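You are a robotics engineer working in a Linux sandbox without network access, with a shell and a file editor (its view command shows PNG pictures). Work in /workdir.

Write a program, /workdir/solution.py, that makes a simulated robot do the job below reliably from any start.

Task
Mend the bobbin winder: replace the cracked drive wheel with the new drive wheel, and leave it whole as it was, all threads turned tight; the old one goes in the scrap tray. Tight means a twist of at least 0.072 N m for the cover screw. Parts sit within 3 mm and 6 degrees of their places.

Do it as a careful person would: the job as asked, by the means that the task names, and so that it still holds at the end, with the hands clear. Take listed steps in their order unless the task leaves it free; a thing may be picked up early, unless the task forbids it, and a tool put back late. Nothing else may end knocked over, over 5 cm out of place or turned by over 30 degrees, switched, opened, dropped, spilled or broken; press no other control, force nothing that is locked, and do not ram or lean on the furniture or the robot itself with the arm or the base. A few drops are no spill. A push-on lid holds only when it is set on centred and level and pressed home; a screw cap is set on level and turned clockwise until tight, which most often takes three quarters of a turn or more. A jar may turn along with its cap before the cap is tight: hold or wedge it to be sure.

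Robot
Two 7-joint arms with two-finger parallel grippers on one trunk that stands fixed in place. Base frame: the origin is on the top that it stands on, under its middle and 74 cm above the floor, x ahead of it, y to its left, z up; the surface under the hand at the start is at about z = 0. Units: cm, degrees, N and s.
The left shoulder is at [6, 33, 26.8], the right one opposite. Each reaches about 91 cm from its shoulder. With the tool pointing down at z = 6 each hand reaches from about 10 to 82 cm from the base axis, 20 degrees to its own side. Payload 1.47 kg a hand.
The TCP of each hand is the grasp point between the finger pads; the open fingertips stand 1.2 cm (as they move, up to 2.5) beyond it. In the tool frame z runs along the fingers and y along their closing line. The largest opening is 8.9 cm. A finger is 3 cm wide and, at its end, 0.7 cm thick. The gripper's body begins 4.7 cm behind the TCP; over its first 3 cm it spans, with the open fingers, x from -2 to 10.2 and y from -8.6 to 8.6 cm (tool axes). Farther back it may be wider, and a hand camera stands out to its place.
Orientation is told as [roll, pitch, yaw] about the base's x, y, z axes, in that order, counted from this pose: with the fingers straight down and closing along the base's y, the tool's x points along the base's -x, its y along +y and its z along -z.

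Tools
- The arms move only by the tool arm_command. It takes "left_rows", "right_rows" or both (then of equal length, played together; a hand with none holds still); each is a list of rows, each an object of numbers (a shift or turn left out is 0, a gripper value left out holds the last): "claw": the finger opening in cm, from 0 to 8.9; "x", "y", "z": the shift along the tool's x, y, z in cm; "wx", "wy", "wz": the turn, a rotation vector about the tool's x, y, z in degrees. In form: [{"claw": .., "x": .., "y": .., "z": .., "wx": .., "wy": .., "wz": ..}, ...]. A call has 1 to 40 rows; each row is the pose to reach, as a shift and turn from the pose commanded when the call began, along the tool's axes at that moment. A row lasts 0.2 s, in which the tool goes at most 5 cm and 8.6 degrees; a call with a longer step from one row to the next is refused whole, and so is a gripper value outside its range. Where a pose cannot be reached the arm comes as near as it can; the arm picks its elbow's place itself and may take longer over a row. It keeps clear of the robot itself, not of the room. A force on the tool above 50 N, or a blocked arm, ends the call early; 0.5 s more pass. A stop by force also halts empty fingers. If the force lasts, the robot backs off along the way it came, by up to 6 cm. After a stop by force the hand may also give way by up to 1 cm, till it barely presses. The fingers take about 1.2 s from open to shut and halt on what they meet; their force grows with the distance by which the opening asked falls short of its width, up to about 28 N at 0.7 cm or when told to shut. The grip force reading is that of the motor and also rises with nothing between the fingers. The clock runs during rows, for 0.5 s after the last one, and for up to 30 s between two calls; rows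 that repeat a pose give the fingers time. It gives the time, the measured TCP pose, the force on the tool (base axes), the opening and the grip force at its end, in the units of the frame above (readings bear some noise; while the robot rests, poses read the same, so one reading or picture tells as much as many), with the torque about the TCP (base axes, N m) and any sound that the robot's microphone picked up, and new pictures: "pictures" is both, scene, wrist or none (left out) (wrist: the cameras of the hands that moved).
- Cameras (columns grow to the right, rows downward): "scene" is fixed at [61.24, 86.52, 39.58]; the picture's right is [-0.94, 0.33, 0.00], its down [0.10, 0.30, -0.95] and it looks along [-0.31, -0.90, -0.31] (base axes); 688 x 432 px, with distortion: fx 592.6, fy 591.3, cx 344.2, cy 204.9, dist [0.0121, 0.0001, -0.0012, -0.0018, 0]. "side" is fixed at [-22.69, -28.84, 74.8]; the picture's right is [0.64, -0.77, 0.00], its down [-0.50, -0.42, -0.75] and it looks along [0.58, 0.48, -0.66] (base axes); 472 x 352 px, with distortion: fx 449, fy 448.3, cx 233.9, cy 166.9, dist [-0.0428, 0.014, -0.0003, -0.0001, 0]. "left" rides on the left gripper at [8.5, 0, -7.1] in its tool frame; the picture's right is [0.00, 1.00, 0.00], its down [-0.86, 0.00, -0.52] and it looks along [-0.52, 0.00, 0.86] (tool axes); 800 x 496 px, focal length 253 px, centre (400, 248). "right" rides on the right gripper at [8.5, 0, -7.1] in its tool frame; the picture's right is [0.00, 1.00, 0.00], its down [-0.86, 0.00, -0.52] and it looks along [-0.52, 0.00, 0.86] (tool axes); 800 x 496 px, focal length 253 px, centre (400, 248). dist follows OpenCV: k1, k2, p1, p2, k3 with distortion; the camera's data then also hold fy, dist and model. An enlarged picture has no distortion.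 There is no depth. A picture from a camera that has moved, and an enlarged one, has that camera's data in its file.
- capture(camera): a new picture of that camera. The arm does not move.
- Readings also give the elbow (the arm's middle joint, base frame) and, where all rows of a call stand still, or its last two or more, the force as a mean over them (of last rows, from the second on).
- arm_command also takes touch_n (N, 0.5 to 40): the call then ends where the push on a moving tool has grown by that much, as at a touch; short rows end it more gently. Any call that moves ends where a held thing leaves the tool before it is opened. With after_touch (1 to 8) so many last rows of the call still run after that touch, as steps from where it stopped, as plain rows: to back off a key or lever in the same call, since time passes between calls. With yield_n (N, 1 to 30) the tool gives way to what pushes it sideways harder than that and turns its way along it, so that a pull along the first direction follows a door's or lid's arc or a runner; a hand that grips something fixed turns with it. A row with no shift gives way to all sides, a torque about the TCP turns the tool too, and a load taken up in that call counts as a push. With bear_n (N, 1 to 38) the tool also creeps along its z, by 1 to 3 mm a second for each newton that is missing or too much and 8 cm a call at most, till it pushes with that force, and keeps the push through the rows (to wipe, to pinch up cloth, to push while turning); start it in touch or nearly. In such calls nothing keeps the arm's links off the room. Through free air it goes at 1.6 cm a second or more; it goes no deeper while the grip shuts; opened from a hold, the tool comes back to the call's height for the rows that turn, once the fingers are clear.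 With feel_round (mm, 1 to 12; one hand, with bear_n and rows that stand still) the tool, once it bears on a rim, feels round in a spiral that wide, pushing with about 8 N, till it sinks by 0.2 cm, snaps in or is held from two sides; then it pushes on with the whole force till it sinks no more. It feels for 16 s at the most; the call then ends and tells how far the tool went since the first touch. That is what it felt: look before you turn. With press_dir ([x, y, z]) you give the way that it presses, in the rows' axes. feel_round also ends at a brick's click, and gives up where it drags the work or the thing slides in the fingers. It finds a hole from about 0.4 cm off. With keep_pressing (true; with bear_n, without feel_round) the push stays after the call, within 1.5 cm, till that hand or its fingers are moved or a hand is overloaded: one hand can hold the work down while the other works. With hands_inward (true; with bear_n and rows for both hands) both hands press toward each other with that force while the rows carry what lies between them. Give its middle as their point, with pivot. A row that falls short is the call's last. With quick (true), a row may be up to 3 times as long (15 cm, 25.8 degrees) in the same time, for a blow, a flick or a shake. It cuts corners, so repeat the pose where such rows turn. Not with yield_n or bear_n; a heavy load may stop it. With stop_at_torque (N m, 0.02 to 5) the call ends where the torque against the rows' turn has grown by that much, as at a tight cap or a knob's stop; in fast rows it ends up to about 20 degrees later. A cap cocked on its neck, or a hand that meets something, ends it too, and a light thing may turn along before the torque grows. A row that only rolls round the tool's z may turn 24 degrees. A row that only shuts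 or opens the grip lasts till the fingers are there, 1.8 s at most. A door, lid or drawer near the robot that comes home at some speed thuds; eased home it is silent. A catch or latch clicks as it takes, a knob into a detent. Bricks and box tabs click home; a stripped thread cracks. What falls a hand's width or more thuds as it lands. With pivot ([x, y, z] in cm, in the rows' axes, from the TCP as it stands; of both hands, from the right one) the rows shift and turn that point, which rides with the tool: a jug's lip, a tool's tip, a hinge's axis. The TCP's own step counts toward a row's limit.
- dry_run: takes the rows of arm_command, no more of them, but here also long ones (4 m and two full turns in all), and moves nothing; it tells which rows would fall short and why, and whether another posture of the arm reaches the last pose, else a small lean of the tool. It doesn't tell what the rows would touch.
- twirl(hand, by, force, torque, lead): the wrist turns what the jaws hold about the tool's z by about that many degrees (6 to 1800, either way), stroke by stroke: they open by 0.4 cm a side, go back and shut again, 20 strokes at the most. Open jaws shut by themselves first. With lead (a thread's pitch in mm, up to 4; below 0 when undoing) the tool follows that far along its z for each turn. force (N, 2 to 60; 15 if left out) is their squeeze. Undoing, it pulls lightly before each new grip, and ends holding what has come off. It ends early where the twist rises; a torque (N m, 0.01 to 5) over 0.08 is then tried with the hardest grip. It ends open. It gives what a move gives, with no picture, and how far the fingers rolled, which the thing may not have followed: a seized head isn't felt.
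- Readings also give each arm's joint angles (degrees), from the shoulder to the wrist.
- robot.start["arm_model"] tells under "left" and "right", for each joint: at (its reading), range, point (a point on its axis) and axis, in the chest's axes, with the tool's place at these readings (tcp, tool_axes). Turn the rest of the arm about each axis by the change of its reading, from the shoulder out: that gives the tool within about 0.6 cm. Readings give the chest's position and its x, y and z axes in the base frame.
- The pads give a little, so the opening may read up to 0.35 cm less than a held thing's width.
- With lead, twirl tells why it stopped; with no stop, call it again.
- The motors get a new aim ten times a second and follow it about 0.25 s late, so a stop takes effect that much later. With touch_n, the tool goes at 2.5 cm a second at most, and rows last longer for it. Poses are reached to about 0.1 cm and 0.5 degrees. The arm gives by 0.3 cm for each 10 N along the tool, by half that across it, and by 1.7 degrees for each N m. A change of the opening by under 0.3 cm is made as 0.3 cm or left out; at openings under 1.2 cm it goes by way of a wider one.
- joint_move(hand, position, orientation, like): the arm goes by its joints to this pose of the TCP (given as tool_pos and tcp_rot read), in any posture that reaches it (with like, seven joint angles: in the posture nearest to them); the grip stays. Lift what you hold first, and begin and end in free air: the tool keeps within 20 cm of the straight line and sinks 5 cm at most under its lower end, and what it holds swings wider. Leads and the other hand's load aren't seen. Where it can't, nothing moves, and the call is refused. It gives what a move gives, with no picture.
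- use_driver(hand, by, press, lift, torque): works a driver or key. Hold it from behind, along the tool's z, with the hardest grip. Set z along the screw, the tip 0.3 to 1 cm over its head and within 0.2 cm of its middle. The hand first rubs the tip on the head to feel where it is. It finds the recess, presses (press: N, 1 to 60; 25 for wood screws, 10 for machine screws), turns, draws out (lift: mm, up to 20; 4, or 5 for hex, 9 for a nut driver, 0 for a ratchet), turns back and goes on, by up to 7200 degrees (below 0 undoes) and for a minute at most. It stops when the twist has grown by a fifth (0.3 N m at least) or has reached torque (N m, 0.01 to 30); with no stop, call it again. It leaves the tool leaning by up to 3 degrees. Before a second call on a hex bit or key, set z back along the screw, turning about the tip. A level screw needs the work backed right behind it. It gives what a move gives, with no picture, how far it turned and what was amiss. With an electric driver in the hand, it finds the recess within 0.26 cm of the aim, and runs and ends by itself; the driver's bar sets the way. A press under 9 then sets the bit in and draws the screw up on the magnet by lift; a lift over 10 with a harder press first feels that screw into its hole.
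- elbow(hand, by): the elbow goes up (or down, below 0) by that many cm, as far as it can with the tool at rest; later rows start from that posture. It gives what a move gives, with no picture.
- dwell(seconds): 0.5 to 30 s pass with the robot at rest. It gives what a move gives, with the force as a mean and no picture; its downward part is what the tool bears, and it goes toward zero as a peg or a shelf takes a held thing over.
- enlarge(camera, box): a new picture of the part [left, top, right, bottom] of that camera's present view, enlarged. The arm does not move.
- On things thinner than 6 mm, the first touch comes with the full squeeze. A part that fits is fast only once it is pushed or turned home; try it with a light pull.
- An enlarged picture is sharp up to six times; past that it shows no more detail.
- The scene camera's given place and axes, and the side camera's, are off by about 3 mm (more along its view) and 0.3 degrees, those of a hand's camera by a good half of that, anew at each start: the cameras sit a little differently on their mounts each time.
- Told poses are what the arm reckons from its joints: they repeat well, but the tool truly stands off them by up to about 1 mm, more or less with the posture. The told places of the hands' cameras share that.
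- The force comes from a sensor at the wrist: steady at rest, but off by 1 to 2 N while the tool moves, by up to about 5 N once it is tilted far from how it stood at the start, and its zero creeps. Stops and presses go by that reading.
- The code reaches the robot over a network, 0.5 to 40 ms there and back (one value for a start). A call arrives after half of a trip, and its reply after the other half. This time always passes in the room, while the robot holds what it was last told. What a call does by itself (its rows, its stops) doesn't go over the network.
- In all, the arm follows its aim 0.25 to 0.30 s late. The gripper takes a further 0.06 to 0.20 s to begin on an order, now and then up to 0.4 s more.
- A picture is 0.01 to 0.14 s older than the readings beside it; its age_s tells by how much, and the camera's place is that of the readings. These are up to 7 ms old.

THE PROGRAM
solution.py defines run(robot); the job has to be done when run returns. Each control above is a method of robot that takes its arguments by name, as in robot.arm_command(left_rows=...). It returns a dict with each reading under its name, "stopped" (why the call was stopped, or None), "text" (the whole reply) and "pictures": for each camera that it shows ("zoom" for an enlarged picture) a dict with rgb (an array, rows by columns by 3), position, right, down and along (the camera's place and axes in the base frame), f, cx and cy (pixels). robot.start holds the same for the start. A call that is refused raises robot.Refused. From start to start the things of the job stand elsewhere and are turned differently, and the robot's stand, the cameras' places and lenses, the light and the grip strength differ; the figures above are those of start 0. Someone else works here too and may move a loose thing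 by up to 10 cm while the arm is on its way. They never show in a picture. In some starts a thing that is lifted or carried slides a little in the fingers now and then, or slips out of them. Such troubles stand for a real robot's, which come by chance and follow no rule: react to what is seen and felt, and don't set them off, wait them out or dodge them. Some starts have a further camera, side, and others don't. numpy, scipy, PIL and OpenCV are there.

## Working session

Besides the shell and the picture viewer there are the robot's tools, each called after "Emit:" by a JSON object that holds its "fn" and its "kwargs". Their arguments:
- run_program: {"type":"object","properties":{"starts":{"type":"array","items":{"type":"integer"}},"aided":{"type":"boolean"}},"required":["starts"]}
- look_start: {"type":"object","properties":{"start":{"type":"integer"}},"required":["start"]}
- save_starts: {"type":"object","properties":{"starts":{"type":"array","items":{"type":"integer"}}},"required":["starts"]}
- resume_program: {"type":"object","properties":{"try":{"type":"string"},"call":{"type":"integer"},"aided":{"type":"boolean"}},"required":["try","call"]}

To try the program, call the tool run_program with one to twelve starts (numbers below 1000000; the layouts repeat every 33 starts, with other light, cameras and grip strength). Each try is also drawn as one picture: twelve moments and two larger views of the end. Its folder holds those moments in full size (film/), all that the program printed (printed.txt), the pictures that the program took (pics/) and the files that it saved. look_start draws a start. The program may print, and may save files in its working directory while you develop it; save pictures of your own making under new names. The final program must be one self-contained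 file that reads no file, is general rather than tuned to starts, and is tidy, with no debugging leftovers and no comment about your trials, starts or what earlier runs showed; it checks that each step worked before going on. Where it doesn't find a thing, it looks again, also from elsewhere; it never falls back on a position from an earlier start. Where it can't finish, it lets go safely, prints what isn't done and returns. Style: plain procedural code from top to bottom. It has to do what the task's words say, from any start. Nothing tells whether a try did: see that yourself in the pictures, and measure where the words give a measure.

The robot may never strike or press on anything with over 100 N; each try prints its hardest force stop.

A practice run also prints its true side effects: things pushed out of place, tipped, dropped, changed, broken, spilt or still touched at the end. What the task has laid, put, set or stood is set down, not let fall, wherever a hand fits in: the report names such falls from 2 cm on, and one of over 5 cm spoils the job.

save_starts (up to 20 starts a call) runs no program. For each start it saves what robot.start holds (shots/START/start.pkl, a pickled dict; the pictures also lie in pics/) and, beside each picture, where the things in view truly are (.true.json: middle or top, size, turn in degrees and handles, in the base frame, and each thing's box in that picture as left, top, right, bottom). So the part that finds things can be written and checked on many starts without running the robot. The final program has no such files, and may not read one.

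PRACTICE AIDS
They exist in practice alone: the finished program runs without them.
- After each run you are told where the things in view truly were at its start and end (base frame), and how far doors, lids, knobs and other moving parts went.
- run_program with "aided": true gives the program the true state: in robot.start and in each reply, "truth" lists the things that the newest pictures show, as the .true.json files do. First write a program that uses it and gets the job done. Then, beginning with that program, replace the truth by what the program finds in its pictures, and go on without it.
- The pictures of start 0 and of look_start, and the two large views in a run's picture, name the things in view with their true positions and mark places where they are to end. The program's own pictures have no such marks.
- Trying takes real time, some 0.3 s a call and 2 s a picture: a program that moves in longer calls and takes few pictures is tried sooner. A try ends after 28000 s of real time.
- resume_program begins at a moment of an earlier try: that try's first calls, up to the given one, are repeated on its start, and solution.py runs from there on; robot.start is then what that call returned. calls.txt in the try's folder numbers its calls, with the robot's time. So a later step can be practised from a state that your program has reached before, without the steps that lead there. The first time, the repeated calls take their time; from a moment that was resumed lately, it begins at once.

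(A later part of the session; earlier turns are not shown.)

```bash
cd /workdir && cat src/p2.py
```

```text
# ---------------------------------------------------------------- finding things by colour

def camera(picture, change=0):
    """The camera of a picture; the right one is corrected by what is known of its mount."""
    offset = (mount + change) * (picture['hand'] == 'right')
    u, _, vt = np.linalg.svd(np.column_stack([picture['right'], picture['down'], picture['along']]))
    axes = u @ vt
    return dict(eye=picture['position'] + axes @ offset[:3], axes=axes @ turn(offset[3:]), f=picture['f'],
                middle=np.array([picture['cx'], picture['cy']]) - 0.5, size=picture['rgb'].shape[1::-1])


def project(cam, points):
    d = (points - cam['eye']) @ cam['axes']
    return cam['middle'] + cam['f'] * d[..., :2] / np.maximum(d[..., 2:], 1e-3)


def sample(image, pixels, border=cv2.BORDER_REPLICATE):
    flat = np.clip(pixels, -9, 9999).astype(np.float32).reshape(len(pixels), -1, 2)
    values = cv2.remap(image, flat, None, cv2.INTER_LINEAR, borderMode=border)
    return values.reshape(pixels.shape[:-1] + image.shape[2:])


def colours(picture):
    """How much each pixel is of each named colour, judged against the green of the table."""
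    if 'colours' not in picture:
        r, g, b = np.log(cv2.GaussianBlur(picture['rgb'].astype(np.float32), (0, 0), 0.8) + 3).transpose(2, 0, 1)
        u, v = r - g, b - g
        counts, us, vs = np.histogram2d(u[g > 3.5], v[g > 3.5], 40, [[-0.44, -0.04]] * 2)
        counts = cv2.GaussianBlur(counts, (0, 0), 1.5)
        peaks = (counts == cv2.dilate(counts, np.ones((7, 7)))) * counts
        i, j = np.unravel_index((peaks * us[:-1, None] ** 4 * vs[:-1] ** 2).argmax(), counts.shape)
        u, v = u - np.float32(us[i] + 0.005), v - np.float32(vs[j] + 0.005)
        off = np.hypot(u, v)
        light = g - (np.median(g[off < 0.04]) if (off < 0.04).any() else np.median(g))
        gleam = g - cv2.medianBlur(np.uint8(45 * g + 0.5), int(picture['f'] / 7) | 1) / np.float32(45)
        speckle = cv2.GaussianBlur(np.minimum(np.abs(gleam), 0.25), (0, 0), picture['f'] / 250)

        def above(x, limit, soft):
            return np.clip((x - limit) / soft + 0.5, 0, 1)
        picture['colours'] = {
            'table': above(-off, -0.085, 0.06),
            'dark': above(-light, 0.45, 0.4) * above(-u, -0.4, 0.1),
            'cream': above(-np.hypot(u - 0.2, v - 0.04), -0.1, 0.06) * above(light, -0.1, 0.3),
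            'grey': above(-np.hypot(u - 0.12, v - 0.17), -0.11, 0.06) * above(-speckle, -0.12, 0.06),
            'red': above(u, 0.5, 0.2) * above(v, -0.16, 0.1),
            'wood': above(u, 0.34, 0.1) * above(-v, 0.05, 0.08) * above(v, -0.65, 0.2),
            'yellow': above(-v, 0.35, 0.2) * above(-u, -0.5, 0.1)}
    return picture['colours']


def grid(middle, reach, step):
    """Places on the table within a square around the middle."""
    line = np.arange(-round(reach / step), round(reach / step) + 1) * step
    x, y = np.meshgrid(middle[0] + line, middle[1] + line, indexing='ij')
    return np.dstack([x, y, 0 * x])


def plan(pictures, kind, places):
    """How much each place shows a colour in any of the pictures, or with 'not', in none."""
    found = np.max([sample(colours(picture)[kind.split()[-1]], project(camera(picture), places), cv2.BORDER_CONSTANT)
                    for picture in pictures], axis=0)
    return 1 - found if kind.startswith('not') else found


def box_distance(local, middle, half):
    d = np.abs(local[..., :2] - middle) - half
    return np.linalg.norm(np.maximum(d, 0), axis=-1) + np.minimum(d.max(-1), 0)


def search(pictures, name, middle, reach):
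    """The best match of a thing's colour patches near the middle, as (score, pose)."""
    size = max(np.hypot(*np.abs(mid) + half) + far for _, _, mid, half, _, far in SIGNS[name])
    step = float(np.clip(size / 26, reach / 250, 1.0))
    places, stamp = grid(middle, reach + size, step), grid(ROUND, size, step)
    maps = [plan(pictures, kind, places + z * UP) for kind, z, *_ in SIGNS[name]]
    near = np.hypot(places[..., 0] - middle[0], places[..., 1] - middle[1]) < reach
    best = -1.0, None
    for yaw in HEADINGS[name]:
        score = near.astype(np.float32)
        for found, (_, _, mid, half, inner, outer) in zip(maps, SIGNS[name]):
            d = box_distance(stamp @ spin(yaw), mid, half)
            patch = np.clip(np.minimum(d - inner, outer - d) / step + 0.5, 0, 1).astype(np.float32)
            score *= cv2.filter2D(found, -1, patch / patch.sum())
        k = np.unravel_index(score.argmax(), score.shape)
        if score[k] > best[0]:
            best = float(score[k]), (places[k], spin(yaw))
    return best


def strays(picture, name):
    """The places where a picture shows something unknown of about this thing's size, the likeliest first."""
    def meet(pixels, z):
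        rays = np.c_[(pixels - cam['middle']) / cam['f'], np.ones(len(pixels))] @ cam['axes'].T
        return cam['eye'] + rays * (z - cam['eye'][2]) / np.minimum(rays[:, 2:], -0.1)

    def is_over_support(points):
        at, axes = pose_of(support)
        return support == 'table' or box_distance((points - at) @ axes, *BULK[support][0][:2]) < -0.3
    cam, shown, own, found = camera(picture), colours(picture), family(name), []
    for support, (kind, height) in FLOORS.items():
        floor = pose_of(support)[0][2] + height
        mask = np.uint8(shown['yellow'] > 0.5 if name == 'driver' else shown[kind] < 0.5)[::2, ::2]
        for z in np.arange(floor + 0.5, 16) if name != 'driver' else ():
            points = meet(2 * np.c_[columns, rows], z)
            mask[rows, columns] = (room(points, own) > 0.3) & (z > floor + 1 or is_over_support(points))
        _, _, stats, middles = cv2.connectedComponentsWithStats(mask.copy())
        for count, at in zip(stats[1:, cv2.CC_STAT_AREA], meet(2 * middles[1:], floor + size_of(name).min() / 2)):
            area = count * (2 * (at - cam['eye']) @ cam['axes'][:, 2] / cam['f']) ** 2
            misfit = abs(np.log(area / np.sort(size_of(name))[1:].prod() / 0.7))
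            if misfit < 1.4 and support not in (name, *lost) and is_over_support(at) and room(at, own) > 0:
                found.append((misfit + span(at, pose_of(name)[0]) / 15 + (room(at, own) < 0.8), at_height(at, floor)))
    return [at for _, at in sorted(found, key=lambda stray: stray[0]) if visible(picture['fingers'], at[None], cam)[0]]


# ---------------------------------------------------------------- measuring things by their edges

def outline(solid, eye):
    """Points on a solid's edges, with the edges' directions."""
    points, along = [np.zeros((0, 3))], [np.zeros((0, 3))]
    for r, z, n in solid.get('rings', ()):
        a = np.linspace(0, 2 * np.pi, n, endpoint=False)
        points.append(np.c_[r * np.cos(a), r * np.sin(a), np.full(n, z)])
        along.append(np.c_[-np.sin(a), np.cos(a), np.zeros(n)])
    ex, ey, _ = (eye - solid['at']) @ solid['axes']
    for r, z0, z1, n in solid.get('sides', ()):
        for side in (-1, 1):
            a = np.arctan2(ey, ex) + side * np.arccos(r / max(r, np.hypot(ex, ey)))
            points.append(np.c_[np.full(n, r * np.cos(a)), np.full(n, r * np.sin(a)), np.linspace(z0, z1, n)])
            along.append(np.tile(UP, (n, 1)))
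    if solid.get('edges'):
        (x0, y0, z0), (x1, y1, z1) = solid['low'], solid['high']
        corners = [(x0, y0), (x1, y0), (x1, y1), (x0, y1)]
        for i, corner in enumerate(corners):
            for a, b, n in (((*corners[i - 1], z1), (*corner, z1), 30 if i % 2 else 24),
                            ((*corners[i - 1], z0), (*corner, z0), 14), ((*corner, z0), (*corner, z1), 5)):
                points.append(np.linspace(a, b, n + 2)[1:-1])
                along.append(np.tile(unit(np.subtract(b, a)), (n, 1)))
    return solid['at'] + np.vstack(points) @ solid['axes'].T, np.vstack(along) @ solid['axes'].T


def solids_of(names, changes=()):
    return [solid for name in names if name in SHAPE for solid in SHAPE[name](*pose_of(name, changes))]


def outlines(names, eye, changes=()):
    """The edge points of these things, with their directions and the name of the thing for each."""
    parts = [(*outline(solid, eye), name) for name in names for solid in solids_of([name], changes)]
    points, along, owners = zip(*parts)
    return np.vstack(points), np.vstack(along), np.repeat(owners, [len(part) for part in points])


def inside(solid, points):
    q = (points - solid['at']) @ solid['axes']
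    if 'profile' in solid:
        r, z = solid['profile'].T
        return np.hypot(q[..., 0], q[..., 1]) < np.interp(q[..., 2], z, r, 0, 0) - 0.004
    low, high, wall = solid['low'], solid['high'], solid['wall']
    within = np.all((q > low + 0.004) & (q < high - 0.004), axis=-1)
    within[within] = np.any((q[within] < low + (wall, wall, 0)) | (q[within] > high - wall), axis=-1)
    return within


def visible(solids, points, cam):
    depths = np.r_[np.arange(0.03, 1, 0.04), np.arange(1, 4, 0.08), np.arange(4, 18, 0.25)]
    rays = points[:, None] + unit(cam['eye'] - points)[:, None] * depths[:, None]
    pixels = project(cam, points)
    clear = np.all((pixels > 4) & (pixels < np.array(cam['size']) - 5), axis=1)
    for solid in solids:
        clear[clear] = ~inside(solid, rays[clear]).any(1)
    return clear


def tone(picture):
    """The smoothed picture, with its dark parts brought up. Also notes how grainy it is."""
    if 'tone' not in picture:
        smooth = cv2.GaussianBlur(np.sqrt(picture['rgb'].astype(np.float32) / 255 + 0.01), (0, 0), 0.9)
        picture['tone'] = smooth
        picture['grain'] = float(np.median(np.linalg.norm(smooth[2::5, ::5] - smooth[:-2:5, ::5], axis=-1)) / 2)
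    return picture['tone']


def nearest_edges(picture, pixels, tangents, reach):
    """For each pixel, how far across its edge the picture has one, and how clear that one is."""
    normals = tangents @ [[0, 1], [-1, 0]]
    d = np.arange(-reach - 1, reach + 1.01, 0.5)
    line = pixels[:, None, None] + d[:, None, None] * normals[:, None, None]
    values = sample(tone(picture), line + np.array([[-2], [0], [2]]) * tangents[:, None, None]).mean(2)
    d, slope = d[3:-3], np.linalg.norm(values[:, 4:] - values[:, :-4], axis=-1) / 2
    before, here, after = slope[:, :-2], slope[:, 1:-1], slope[:, 2:]
    peak = (here >= before) & (here > after)
    k = np.arange(len(pixels)), np.argmax(peak * np.sqrt(here) * np.exp(-0.8 * (d / reach) ** 2), axis=1)
    shift = 0.25 * (after[k] - before[k]) / (np.abs(2 * here[k] - before[k] - after[k]) + 1e-9)
    clearness = peak[k] * np.clip((here[k] - picture['grain']) / 0.016, 0, 1) ** 2
    return d[k[1]] + np.clip(shift, -0.25, 0.25), clearness, normals


def motions(name, points, owners, cam, changes):
    """How the edge points move, as the camera sees them, with each of a thing's six freedoms."""
    if name == 'mount':
        origin, frame, share = cam['eye'], cam['axes'], -1
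    else:
        origin, frame = pose_of(name, changes)[0], pose_of(where[name][0], changes)[1]
        share = np.isin(owners, family(name))[:, None]
    return ([share * axis + 0 * points for axis in frame.T]
            + [share * np.cross(np.radians(axis), points - origin) for axis in frame.T])


def fit(pictures, slacks, start=ZERO, reaches=(0.35, 0.2, 0.12, 0.07, 0.04)):
    """Adjust the poses of things until their edges lie on those of the pictures.

    slacks tells for each thing how far it may be off in shift and turn; start is a first change for
    the first of them. Returns the changes, and for each thing the share of its edges that was found.
    """
    names = [name for name in slacks if name != 'mount']
    prior = (np.concatenate(list(slacks.values())) + 1e-4) ** -2
    x = np.r_[start, np.zeros(len(prior) - len(start))]
    changes = dict(zip(slacks, x.reshape(-1, 6)))
    for reach in reaches:
        solids, rows = solids_of(where, changes), []
        for picture in pictures:
            cam = camera(picture, changes.get('mount', 0))
            points, along, owners = outlines(names, cam['eye'], changes)
            clear = visible(solids + picture['fingers'], points, cam)
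            if clear.sum() < 10:
                return changes, dict.fromkeys(names + ['all', 'count'], 0.0)
            points, along, owners = points[clear], along[clear], owners[clear]
            pixels = project(cam, points)
            tangents = unit(project(cam, points + 0.01 * along) - pixels + 1e-9)
            window = max(3, round(reach * cam['f'] / np.linalg.norm(points.mean(0) - cam['eye'])))
            gap, weight, normals = nearest_edges(picture, pixels, tangents, window)
            moves = np.array([move for name in slacks for move in motions(name, points, owners, cam, changes)])
            slopes = ((project(cam, points + 1e-3 * moves) - pixels) * normals).sum(-1).T / 1e-3
            rows.append((slopes, gap, weight, owners))
        slopes, gaps, weights, owners = map(np.concatenate, zip(*rows))
        step = 0 * x
        for scale in np.geomspace(window, max(0.8, window / 5), 6):
            w = weights / (1 + ((gaps - slopes @ step) / scale) ** 2) ** 2 / (4 * scale ** 2)
            step = np.linalg.solve(slopes.T @ (slopes * w[:, None]) + np.diag(prior), slopes.T @ (w * gaps) - prior * x)
        x += step
    found = (weights > 0.03) & (np.abs(gaps - slopes @ step) < 1.5)
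    shares = {name: found[owners == name].sum() / max(12, np.sum(owners == name)) for name in names}
    return changes, dict(shares, all=found.sum() / max(40, len(found)), count=found.sum())


def best_shift(picture, name, shifts, changes=(), blur=0.0):
    """The shift that lays a thing's edges best on the picture's, and by what factor it stands out."""
    cam = camera(picture)
    points, along, _ = outlines([name], cam['eye'], changes)
    clear = visible(solids_of([name, where[name][0]], changes), points, cam)
    if clear.sum() < 10:
        return ZERO, 0.0
    points, along = points[clear], along[clear]
    across = unit(project(cam, points + 0.01 * along) - project(cam, points)) @ [[0, 1], [-1, 0]]
    across *= max(1.0, blur * cam['f'] / np.linalg.norm(points[0] - cam['eye']))
    pixels = project(cam, points + shifts[:, None])
    slopes = np.linalg.norm(sample(tone(picture), pixels + across) - sample(tone(picture), pixels - across), axis=-1)
    scores = np.sqrt(slopes).mean(1)
    return shifts[scores.argmax()], scores.max() / np.median(scores)


def detail(picture):
    """How much each pixel lies within fine, sharp detail, such as a screw's thread."""
    if 'detail' not in picture:
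        logs = cv2.GaussianBlur(np.log(picture['rgb'].astype(np.float32) + 12), (0, 0), 1.5)
        fine = logs - cv2.GaussianBlur(logs, (0, 0), 6)
        slope = np.sqrt((cv2.Sobel(fine, -1, 1, 0) ** 2 + cv2.Sobel(fine, -1, 0, 1) ** 2).sum(-1))
        sharp = np.clip(slope / max(np.median(slope), 0.03) / 2 - 1.4, 0, 1)
        picture['detail'] = cv2.erode(cv2.dilate(sharp, np.ones((7, 7))), np.ones((13, 13)))
    return picture['detail']


def best_silhouette(picture, pose, shifts):
    """The shift that lays a screw best over fine detail with plain ground round it, and how well that fits."""
    cam, middle = camera(picture), pose[0] - SCREW_LENGTH / 2 * pose[1][:, 2]
    line = unit(middle - cam['eye'])
    side = unit(np.cross(line, pose[1][:, 2]))
    points = middle + grid(ROUND, 1.3, 0.13) @ [side, np.cross(side, line), line]
    covered = inside(screw(*pose)[0], points[:, :, None] + np.arange(-1, 1, 0.05)[:, None] * line).any(-1)
    border = ~covered & (cv2.distanceTransform(np.uint8(~covered), cv2.DIST_L2, 5) < 3.1)
    within, around = (sample(detail(picture), project(cam, points[part] + shifts[:, None])).mean(1)
                      for part in (covered, border))
    scores = within * (1 - around)
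    return shifts[scores.argmax()], scores.max()


def adopt(changes):
    for name, change in changes.items():
        if name == 'mount':
            mount[:] += change
        else:
            support, at, axes = where[name]
            where[name] = support, at + change[:3], turn(change[3:]) @ axes
```

```bash
cd /workdir && cat src/p3.py
```

```text
# ---------------------------------------------------------------- room for the hands

def hand_points(opening):
    """Points all over the fingers, and points all over the rest of a hand, in the tool frame."""
    def fill(*boxes):
        lines = [[np.linspace(a, b, int((b - a) / 1.5) + 2) for a, b in box] for box in boxes]
        return np.vstack([np.stack(np.meshgrid(*axes), -1).reshape(-1, 3) for axes in lines])
    y = opening / 2
    tips = fill([(-1.5, 1.5), (-y - 0.9, y + 0.9), (-1, fingertip(opening))],
                [(-2, 2), (-y - 3.5, y + 3.5), (-4.7, -2)])
    palm = fill([(-2, 2.5), (-min(7, y + 4.8), min(7, y + 4.8)), (-7.7, -4.7)])
    lens = fill([(7, 10.4), (-2.4, 2.4), (-7.7, -6.2)], [(2, 11.4), (-2.4, 2.4), (-10.2, -7.8)])
    wrist = [spin(angle) @ [5.6, 0, z] for angle in range(0, 360, 20) for z in (-8.4, -11, -14, -17, -21, -25)]
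    return tips, np.vstack([palm, lens, wrist])


def room(points, but=()):
    """How far each point is from the things on the table, the named ones left out."""
    least = np.full(points.shape[:-1], 99.0)
    for name in where:
        if name in BULK and name not in (*but, *lost, *family('hand')):
            at, axes = pose_of(name)
            local = (points - at) @ axes
            for middle, half, height in BULK[name]:
                over = np.maximum(local[..., 2] - height, -local[..., 2] - 1)
                if name == 'leaflet':
                    over = np.maximum(over, 0.5 * local[..., 2] - 0.866 * local[..., 1])
                least = np.minimum(least, np.maximum(box_distance(local, middle, half), over))
    return least


def carried(points, poses):
    return np.array([at + points @ axes.T for at, axes in poses])


def is_level(pose):
    return tilt_of(pose[1]) < 130


def wrist_is_clear(poses):
    """Whether a hand that lies level points across the arm, so that its wrist is on top, and has room for that."""
    return all(abs(roll_at('right', at, yaw_of(axes))) > 42 and room(at - 27 * axes[:, 2] + 6 * UP) > 8.5
               for at, axes in filter(is_level, poses))


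def keeps_apart(points, way):
    """Whether these points of the right hand keep well off the raised left hand along a way."""
    gaps = np.linalg.norm(carried(points, [aim['right'], *way]) - aim['left'][0] - 7 * UP, axis=-1).min(1)
    return aim['left'][0][2] < 30 or gaps.min() > min(14, gaps[0] - 1)


def has_room(pose, opening, working_on):
    """Whether a hand fits at this pose; its fingers may come close to what they work on."""
    wrist = pose[0] - 31 * pose[1][:, 2]
    if (wrist[2] < 38 and span(wrist, BASE['right']) < 16) or not wrist_is_clear([pose]):
        return False
    tips, body = (carried(points, [pose]) for points in hand_points(opening))
    near = [name for name in family(working_on) if name != 'body']
    return room(tips + 0.3 * UP, near).min() > 0.3 and min(room(body).min(), body[..., 2].min()) > 0.8


def free_spots(radius, count):
    """Empty places on the table for a thing of this radius, the handiest first."""
    spindle = pose_of('winder')[0]
    places = grid(spindle, 44, 1.0)
    green = plan(views, 'table', places)
    for name in where:
        if where[name][0] == 'table' and name in GRIP:
            green[np.linalg.norm(places - pose_of(name)[0], axis=-1) < 4] = 1
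    margin = np.minimum(cv2.distanceTransform(np.uint8(green > 0.4), cv2.DIST_L2, 5), room(places)) - radius
    out = np.linalg.norm(places - BASE['right'], axis=-1)
    cost = (np.linalg.norm(places - spindle, axis=-1) + 3 * np.maximum(7 - margin, 0)
            + 3 * np.maximum(np.abs(out - 40) - 13, 0) + 3 * np.maximum(24 - np.linalg.norm(places, axis=-1), 0)
            + 3 * np.maximum(30 - np.linalg.norm(places - BASE['left'], axis=-1), 0))
    spots = []
    for k in np.argsort(cost, axis=None):
        spot = places.reshape(-1, 3)[k]
        if margin.flat[k] > 2.5 and all(span(spot, other) > 6 for other in spots):
            spots.append(spot)
            if len(spots) == count:
                break
    return spots


# ---------------------------------------------------------------- moving the hands

def call(control, **arguments):
    try:
        now.update(getattr(now['robot'], control)(**arguments))
    except now['robot'].Refused as reason:
        raise Mishap(f'the robot refuses: {reason}') from None
    heard = now['text'].partition('heard:')[2]
    if 'snap' in heard or 'pop' in heard:
        now['snapped'] = heard.rfind('snap') > heard.rfind('pop')


def force(hand='right'):
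    return np.array(now[hand + '_ft_force'], float)


def steps(start, poses, shift=4.8, swing=8.4):
    """The poses, with more between them so that no step is too long."""
    out = []
    for at, axes in poses:
        line, w = at - start[0], rotvec(start[1].T @ axes)
        n = int(np.ceil(max(1, np.linalg.norm(line) / shift, np.linalg.norm(w) / swing)))
        out += [(start[0] + line * k / n, start[1] @ turn(w * k / n)) for k in range(1, n + 1)]
        start = at, axes
    return out


def as_rows(hand, poses, claw=None):
    rows, w = [], ZERO
    for pose in poses:
        shift, axes = compose(inverse(aim[hand]), pose)
        short = rotvec(axes)
        w = min(short, short - 360 * unit(short + 1e-12), key=lambda v: np.linalg.norm(v - w))
        rows.append(dict(zip(('x', 'y', 'z', 'wx', 'wy', 'wz'), np.round(np.r_[shift, w], 4).tolist())))
        if claw is not None:
            rows[-1]['claw'] = float(claw)
    return rows


def reachable(*legs):
    """Whether the arms can follow these legs one after another; each is a hand and its poses."""
    stages = [dict(aim)]
    for hand, poses in legs:
        stages += [{**stages[-1], hand: pose} for pose in poses]
    rows = {hand + '_rows': as_rows(hand, [stage[hand] for stage in stages[1:]]) for hand, _ in legs}
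    try:
        return 'every row is in reach' in now['robot'].dry_run(**rows)['text']
    except now['robot'].Refused:
        return False


def play(hand, poses, claw=None, **options):
    """Move a hand through the poses. Returns why it was stopped, if it was."""
    for k in range(0, len(poses), 40):
        part = poses[k:k + 40]
        call('arm_command', **{hand + '_rows': as_rows(hand, part, claw)}, **options)
        stopped = now['stopped']
        if not stopped and 'bear_n' not in options and np.linalg.norm(tool_pose(hand)[0] - part[-1][0]) > 1.6:
            stopped = 'the arm fell short'
        follow_aim(hand, part, stopped, 'bear_n' in options)
        name = in_hand()
        if name and hand == 'right' and (now['right_width'] < 0.6 * now['held width'] or SLIPPED in str(stopped)):
            lose(name)
            raise Mishap(f'the {name} slipped out of the fingers')
        if stopped:
            return stopped
    return None


def follow_aim(hand, poses, stopped, pressed):
    """Keep track of the commanded pose, from which the next rows will count."""
    at, axes = tool_pose(hand)
    if stopped:
        line = steps(aim[hand], poses, 0.05, 0.5)
        poses = [min(line, key=lambda p: np.linalg.norm(p[0] - at) + 4 * np.linalg.norm(p[1] - axes))]
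    off, twist = at - poses[-1][0], rotvec(poses[-1][1].T @ axes)
    if pressed:
        share = 1.0
    elif np.linalg.norm(force(hand)) > 2.5 and not stopped:
        share = 0.0
    elif np.linalg.norm(off) > 0.25 or np.linalg.norm(twist) > 1.2:
        share = 1.0
    else:
        share = 0.0 if stopped else 0.25
    aim[hand] = poses[-1][0] + share * off, poses[-1][1] @ turn(share * twist)


def move(pose, hand='right', shift=4.8, **options):
    """Move a hand along a straight line. Where the right arm falls short, it goes on with a lower elbow."""
    for _ in range(4):
        stopped = play(hand, steps(aim[hand], [pose], shift), **options)
        if stopped or hand == 'left' or aim[hand][0][2] < pose[0][2] + 0.3 or now['right_elbow'][2] < 38:
            break
        call('elbow', hand=hand, by=-4)
    return stopped


def set_claw(opening, hand='right'):
    play(hand, [aim[hand]], opening)


def press(hand, push):
    """Lower a hand onto what is close under it, until it pushes with this force or something snaps home."""
    wanted = force(hand)[2] + push
    move(raised(aim[hand], -2.1), hand, 0.25, touch_n=4)
    for _ in range(10):
        missing = wanted - force(hand)[2]
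        if missing < 1.5 or now.get('snapped') or move(raised(aim[hand], -min(0.4, 0.025 * missing)), hand, 0.08):
            break
    return wanted - force(hand)[2] < 5


def roll_at(hand, at, yaw):
    """The wrist's roll: 0 when the camera faces away from the arm's base."""
    return wrap(yaw - heading(at - BASE[hand]) - 180)


def present_roll(hand):
    joint = now[hand + '_joint angles'][6] * (1 if hand == 'left' else -1)
    return joint + wrap(roll_at(hand, aim[hand][0], yaw_of(aim[hand][1])) - joint)


def arcs(hand, goal):
    """Ways to the goal round the arm's base, seen from above: the direct one, then one that keeps closer in.

    They keep wide of the trunk and the base. A level hand turns only while upright, or its wrist would flip over.
    """
    def polar(at, axes):
        return np.r_[heading(at - BASE[hand]), span(at, BASE[hand]), roll_at(hand, at, yaw_of(axes)),
                     rotvec(spin(-yaw_of(axes)) @ axes @ DOWN)]
    first, last = polar(*aim[hand]), polar(*goal)
    first[2] = present_roll(hand)
    is_far = abs(last[2] - first[2]) > 30 or span(aim[hand][0], goal[0]) > 12
    for most in (99, 28) if is_far else (99,):
        between = [np.r_[min(knot[0], 68), np.clip(knot[1], 24, most), knot[2], ZERO if level else knot[3:]]
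                   for knot, level in ((first, is_level(aim[hand])), (last, is_level(goal)))
                   if is_far and (level or knot[0] > 72 or not 22 < knot[1] < most)]
        arc = [first]
        for a, b in zip([first] + between, between + [last]):
            d = b - a
            n = max(1, np.hypot(np.radians(d[0]) * max(a[1], b[1]), d[1]) / 5.5,
                    np.hypot(d[0] + d[2], np.linalg.norm(d[3:])) / 20)
            arc += list(np.linspace(a, b, int(np.ceil(n)) + 1)[1:])
        yield [(BASE[hand] + spin(v[0])[:, 0] * v[1], spin(v[0] + v[2] + 180) @ turn(v[3:]) @ DOWN) for v in arc]


def route(hand, goal, then=()):
    """A way to the goal that is just high enough to clear everything.

    Gives None where the arm could not follow that way, and then these further poses.
    """
    def lifted(lowest):
        return [raised(pose, z) for pose, z in zip(arc, np.linspace(*np.maximum(ends, lowest), len(arc)))]

    def is_clear(way):
        swept = carried(points, steps(way[0], way, 2.5, 20))
        margin = min(2.0 if len(way) > 2 else 0.8, from_wall - 0.3)
        return swept[..., 2].min() > 0.8 and room(swept).min() > margin and wrist_is_clear(way[1:])
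    points = np.vstack(hand_points(now[hand + '_width']))
    if hand == 'right' and in_hand():
        at, axes = tool_pose()
        points = np.vstack([points, (outlines([in_hand()], at)[0][::3] - at) @ axes, where[in_hand()][1]])
    ends, from_wall = (aim[hand][0][2], goal[0][2]), room(carried(points, [raised(aim[hand], 60)])).min()
    heights = np.arange(min(ends), max(*ends, 44) + 1)
    for arc in arcs(hand, goal):
        if is_clear(lifted(heights[-1])):
            lowest = next(z for z in heights if is_clear(lifted(z)))
            way = lifted(lowest)
            way = [way[0]] * 2 * bool(lowest > ends[0]) + way[1:] + [way[-1], goal] * bool(lowest > ends[1])
            if hand == 'left' or keeps_apart(points, way):
                return way if reachable((hand, way + list(then))) else None
    return None


def travel(goals, hand='right', claw=None):
    """Take a hand through free air to the first of these poses that it can reach."""
    for goal in goals:
        way = route(hand, goal)
        if way:
            quick = not (is_level(aim[hand]) or is_level(goal))
            stopped = play(hand, steps(aim[hand], way, *((6, 21) if quick else (2, 8))), claw, quick=quick)
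            if stopped:
                raise Mishap(f'the {hand} hand was stopped on its way: {stopped}')
            if quick and now[hand + '_elbow'][2] < 46 and goal[0][2] > 7:
                call('elbow', hand=hand, by=30)
            return goal
    raise Mishap(f'the {hand} hand cannot get there')


def straighten():
    """Bring the right hand upright about where it is, if it lies level."""
    at, axes = aim['right']
    if is_level(aim['right']):
        travel((at_height(at, z), attitude(yaw_of(axes) + swing)) for swing in (0, 45, -45, 90, -90) for z in (20, 28))


def make_reachable(pose):
    """Lower the right elbow until the hand can go straight on to this pose."""
    for _ in range(6):
        if reachable(('right', [pose])):
            return
        if now['right_elbow'][2] > 38:
            call('elbow', hand='right', by=-4)
    raise Mishap('the right arm cannot reach down there')


def stances(at, leans=(0,), yaws=range(0, 360, 20), most=165):
    """Pairs of yaw and lean for the right hand at a place, the easiest first."""
    def effort(stance):
        roll = roll_at('right', at, stance[0])
        if in_hand() and abs(slant()) > 30:     # a hand that has to lie level points best across the arm
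            return abs(abs(roll) - 95) + 0.1 * abs(roll - present_roll('right'))
        return abs(roll) + 0.6 * abs(roll - present_roll('right')) + 25 * abs(stance[1])
    return sorted(((yaw, lean) for yaw in yaws for lean in leans if abs(roll_at('right', at, yaw)) < most), key=effort)


def pick(options, complaint):
    """The first of the options; after each mishap in this step, the next one, as far as they go."""
    first = list(itertools.islice(options, now['mishaps'] + 1))
    if not first:
        raise Cramped(complaint)
    return first[-1]


def choose(options, goal, opening, working_on, rise):
    """An option whose goal has room for the right hand and can be reached from above. For a lying thing, the first."""
    poses = ((option, goal(*option)) for option in options)
    good = (option for option, pose in poses
            if has_room(pose, opening, working_on) and route('right', drawn_back(pose, rise), [pose]))
    return pick(itertools.islice(good, 1 if is_lying(working_on) else None), f'the hand cannot get at the {working_on}')
```

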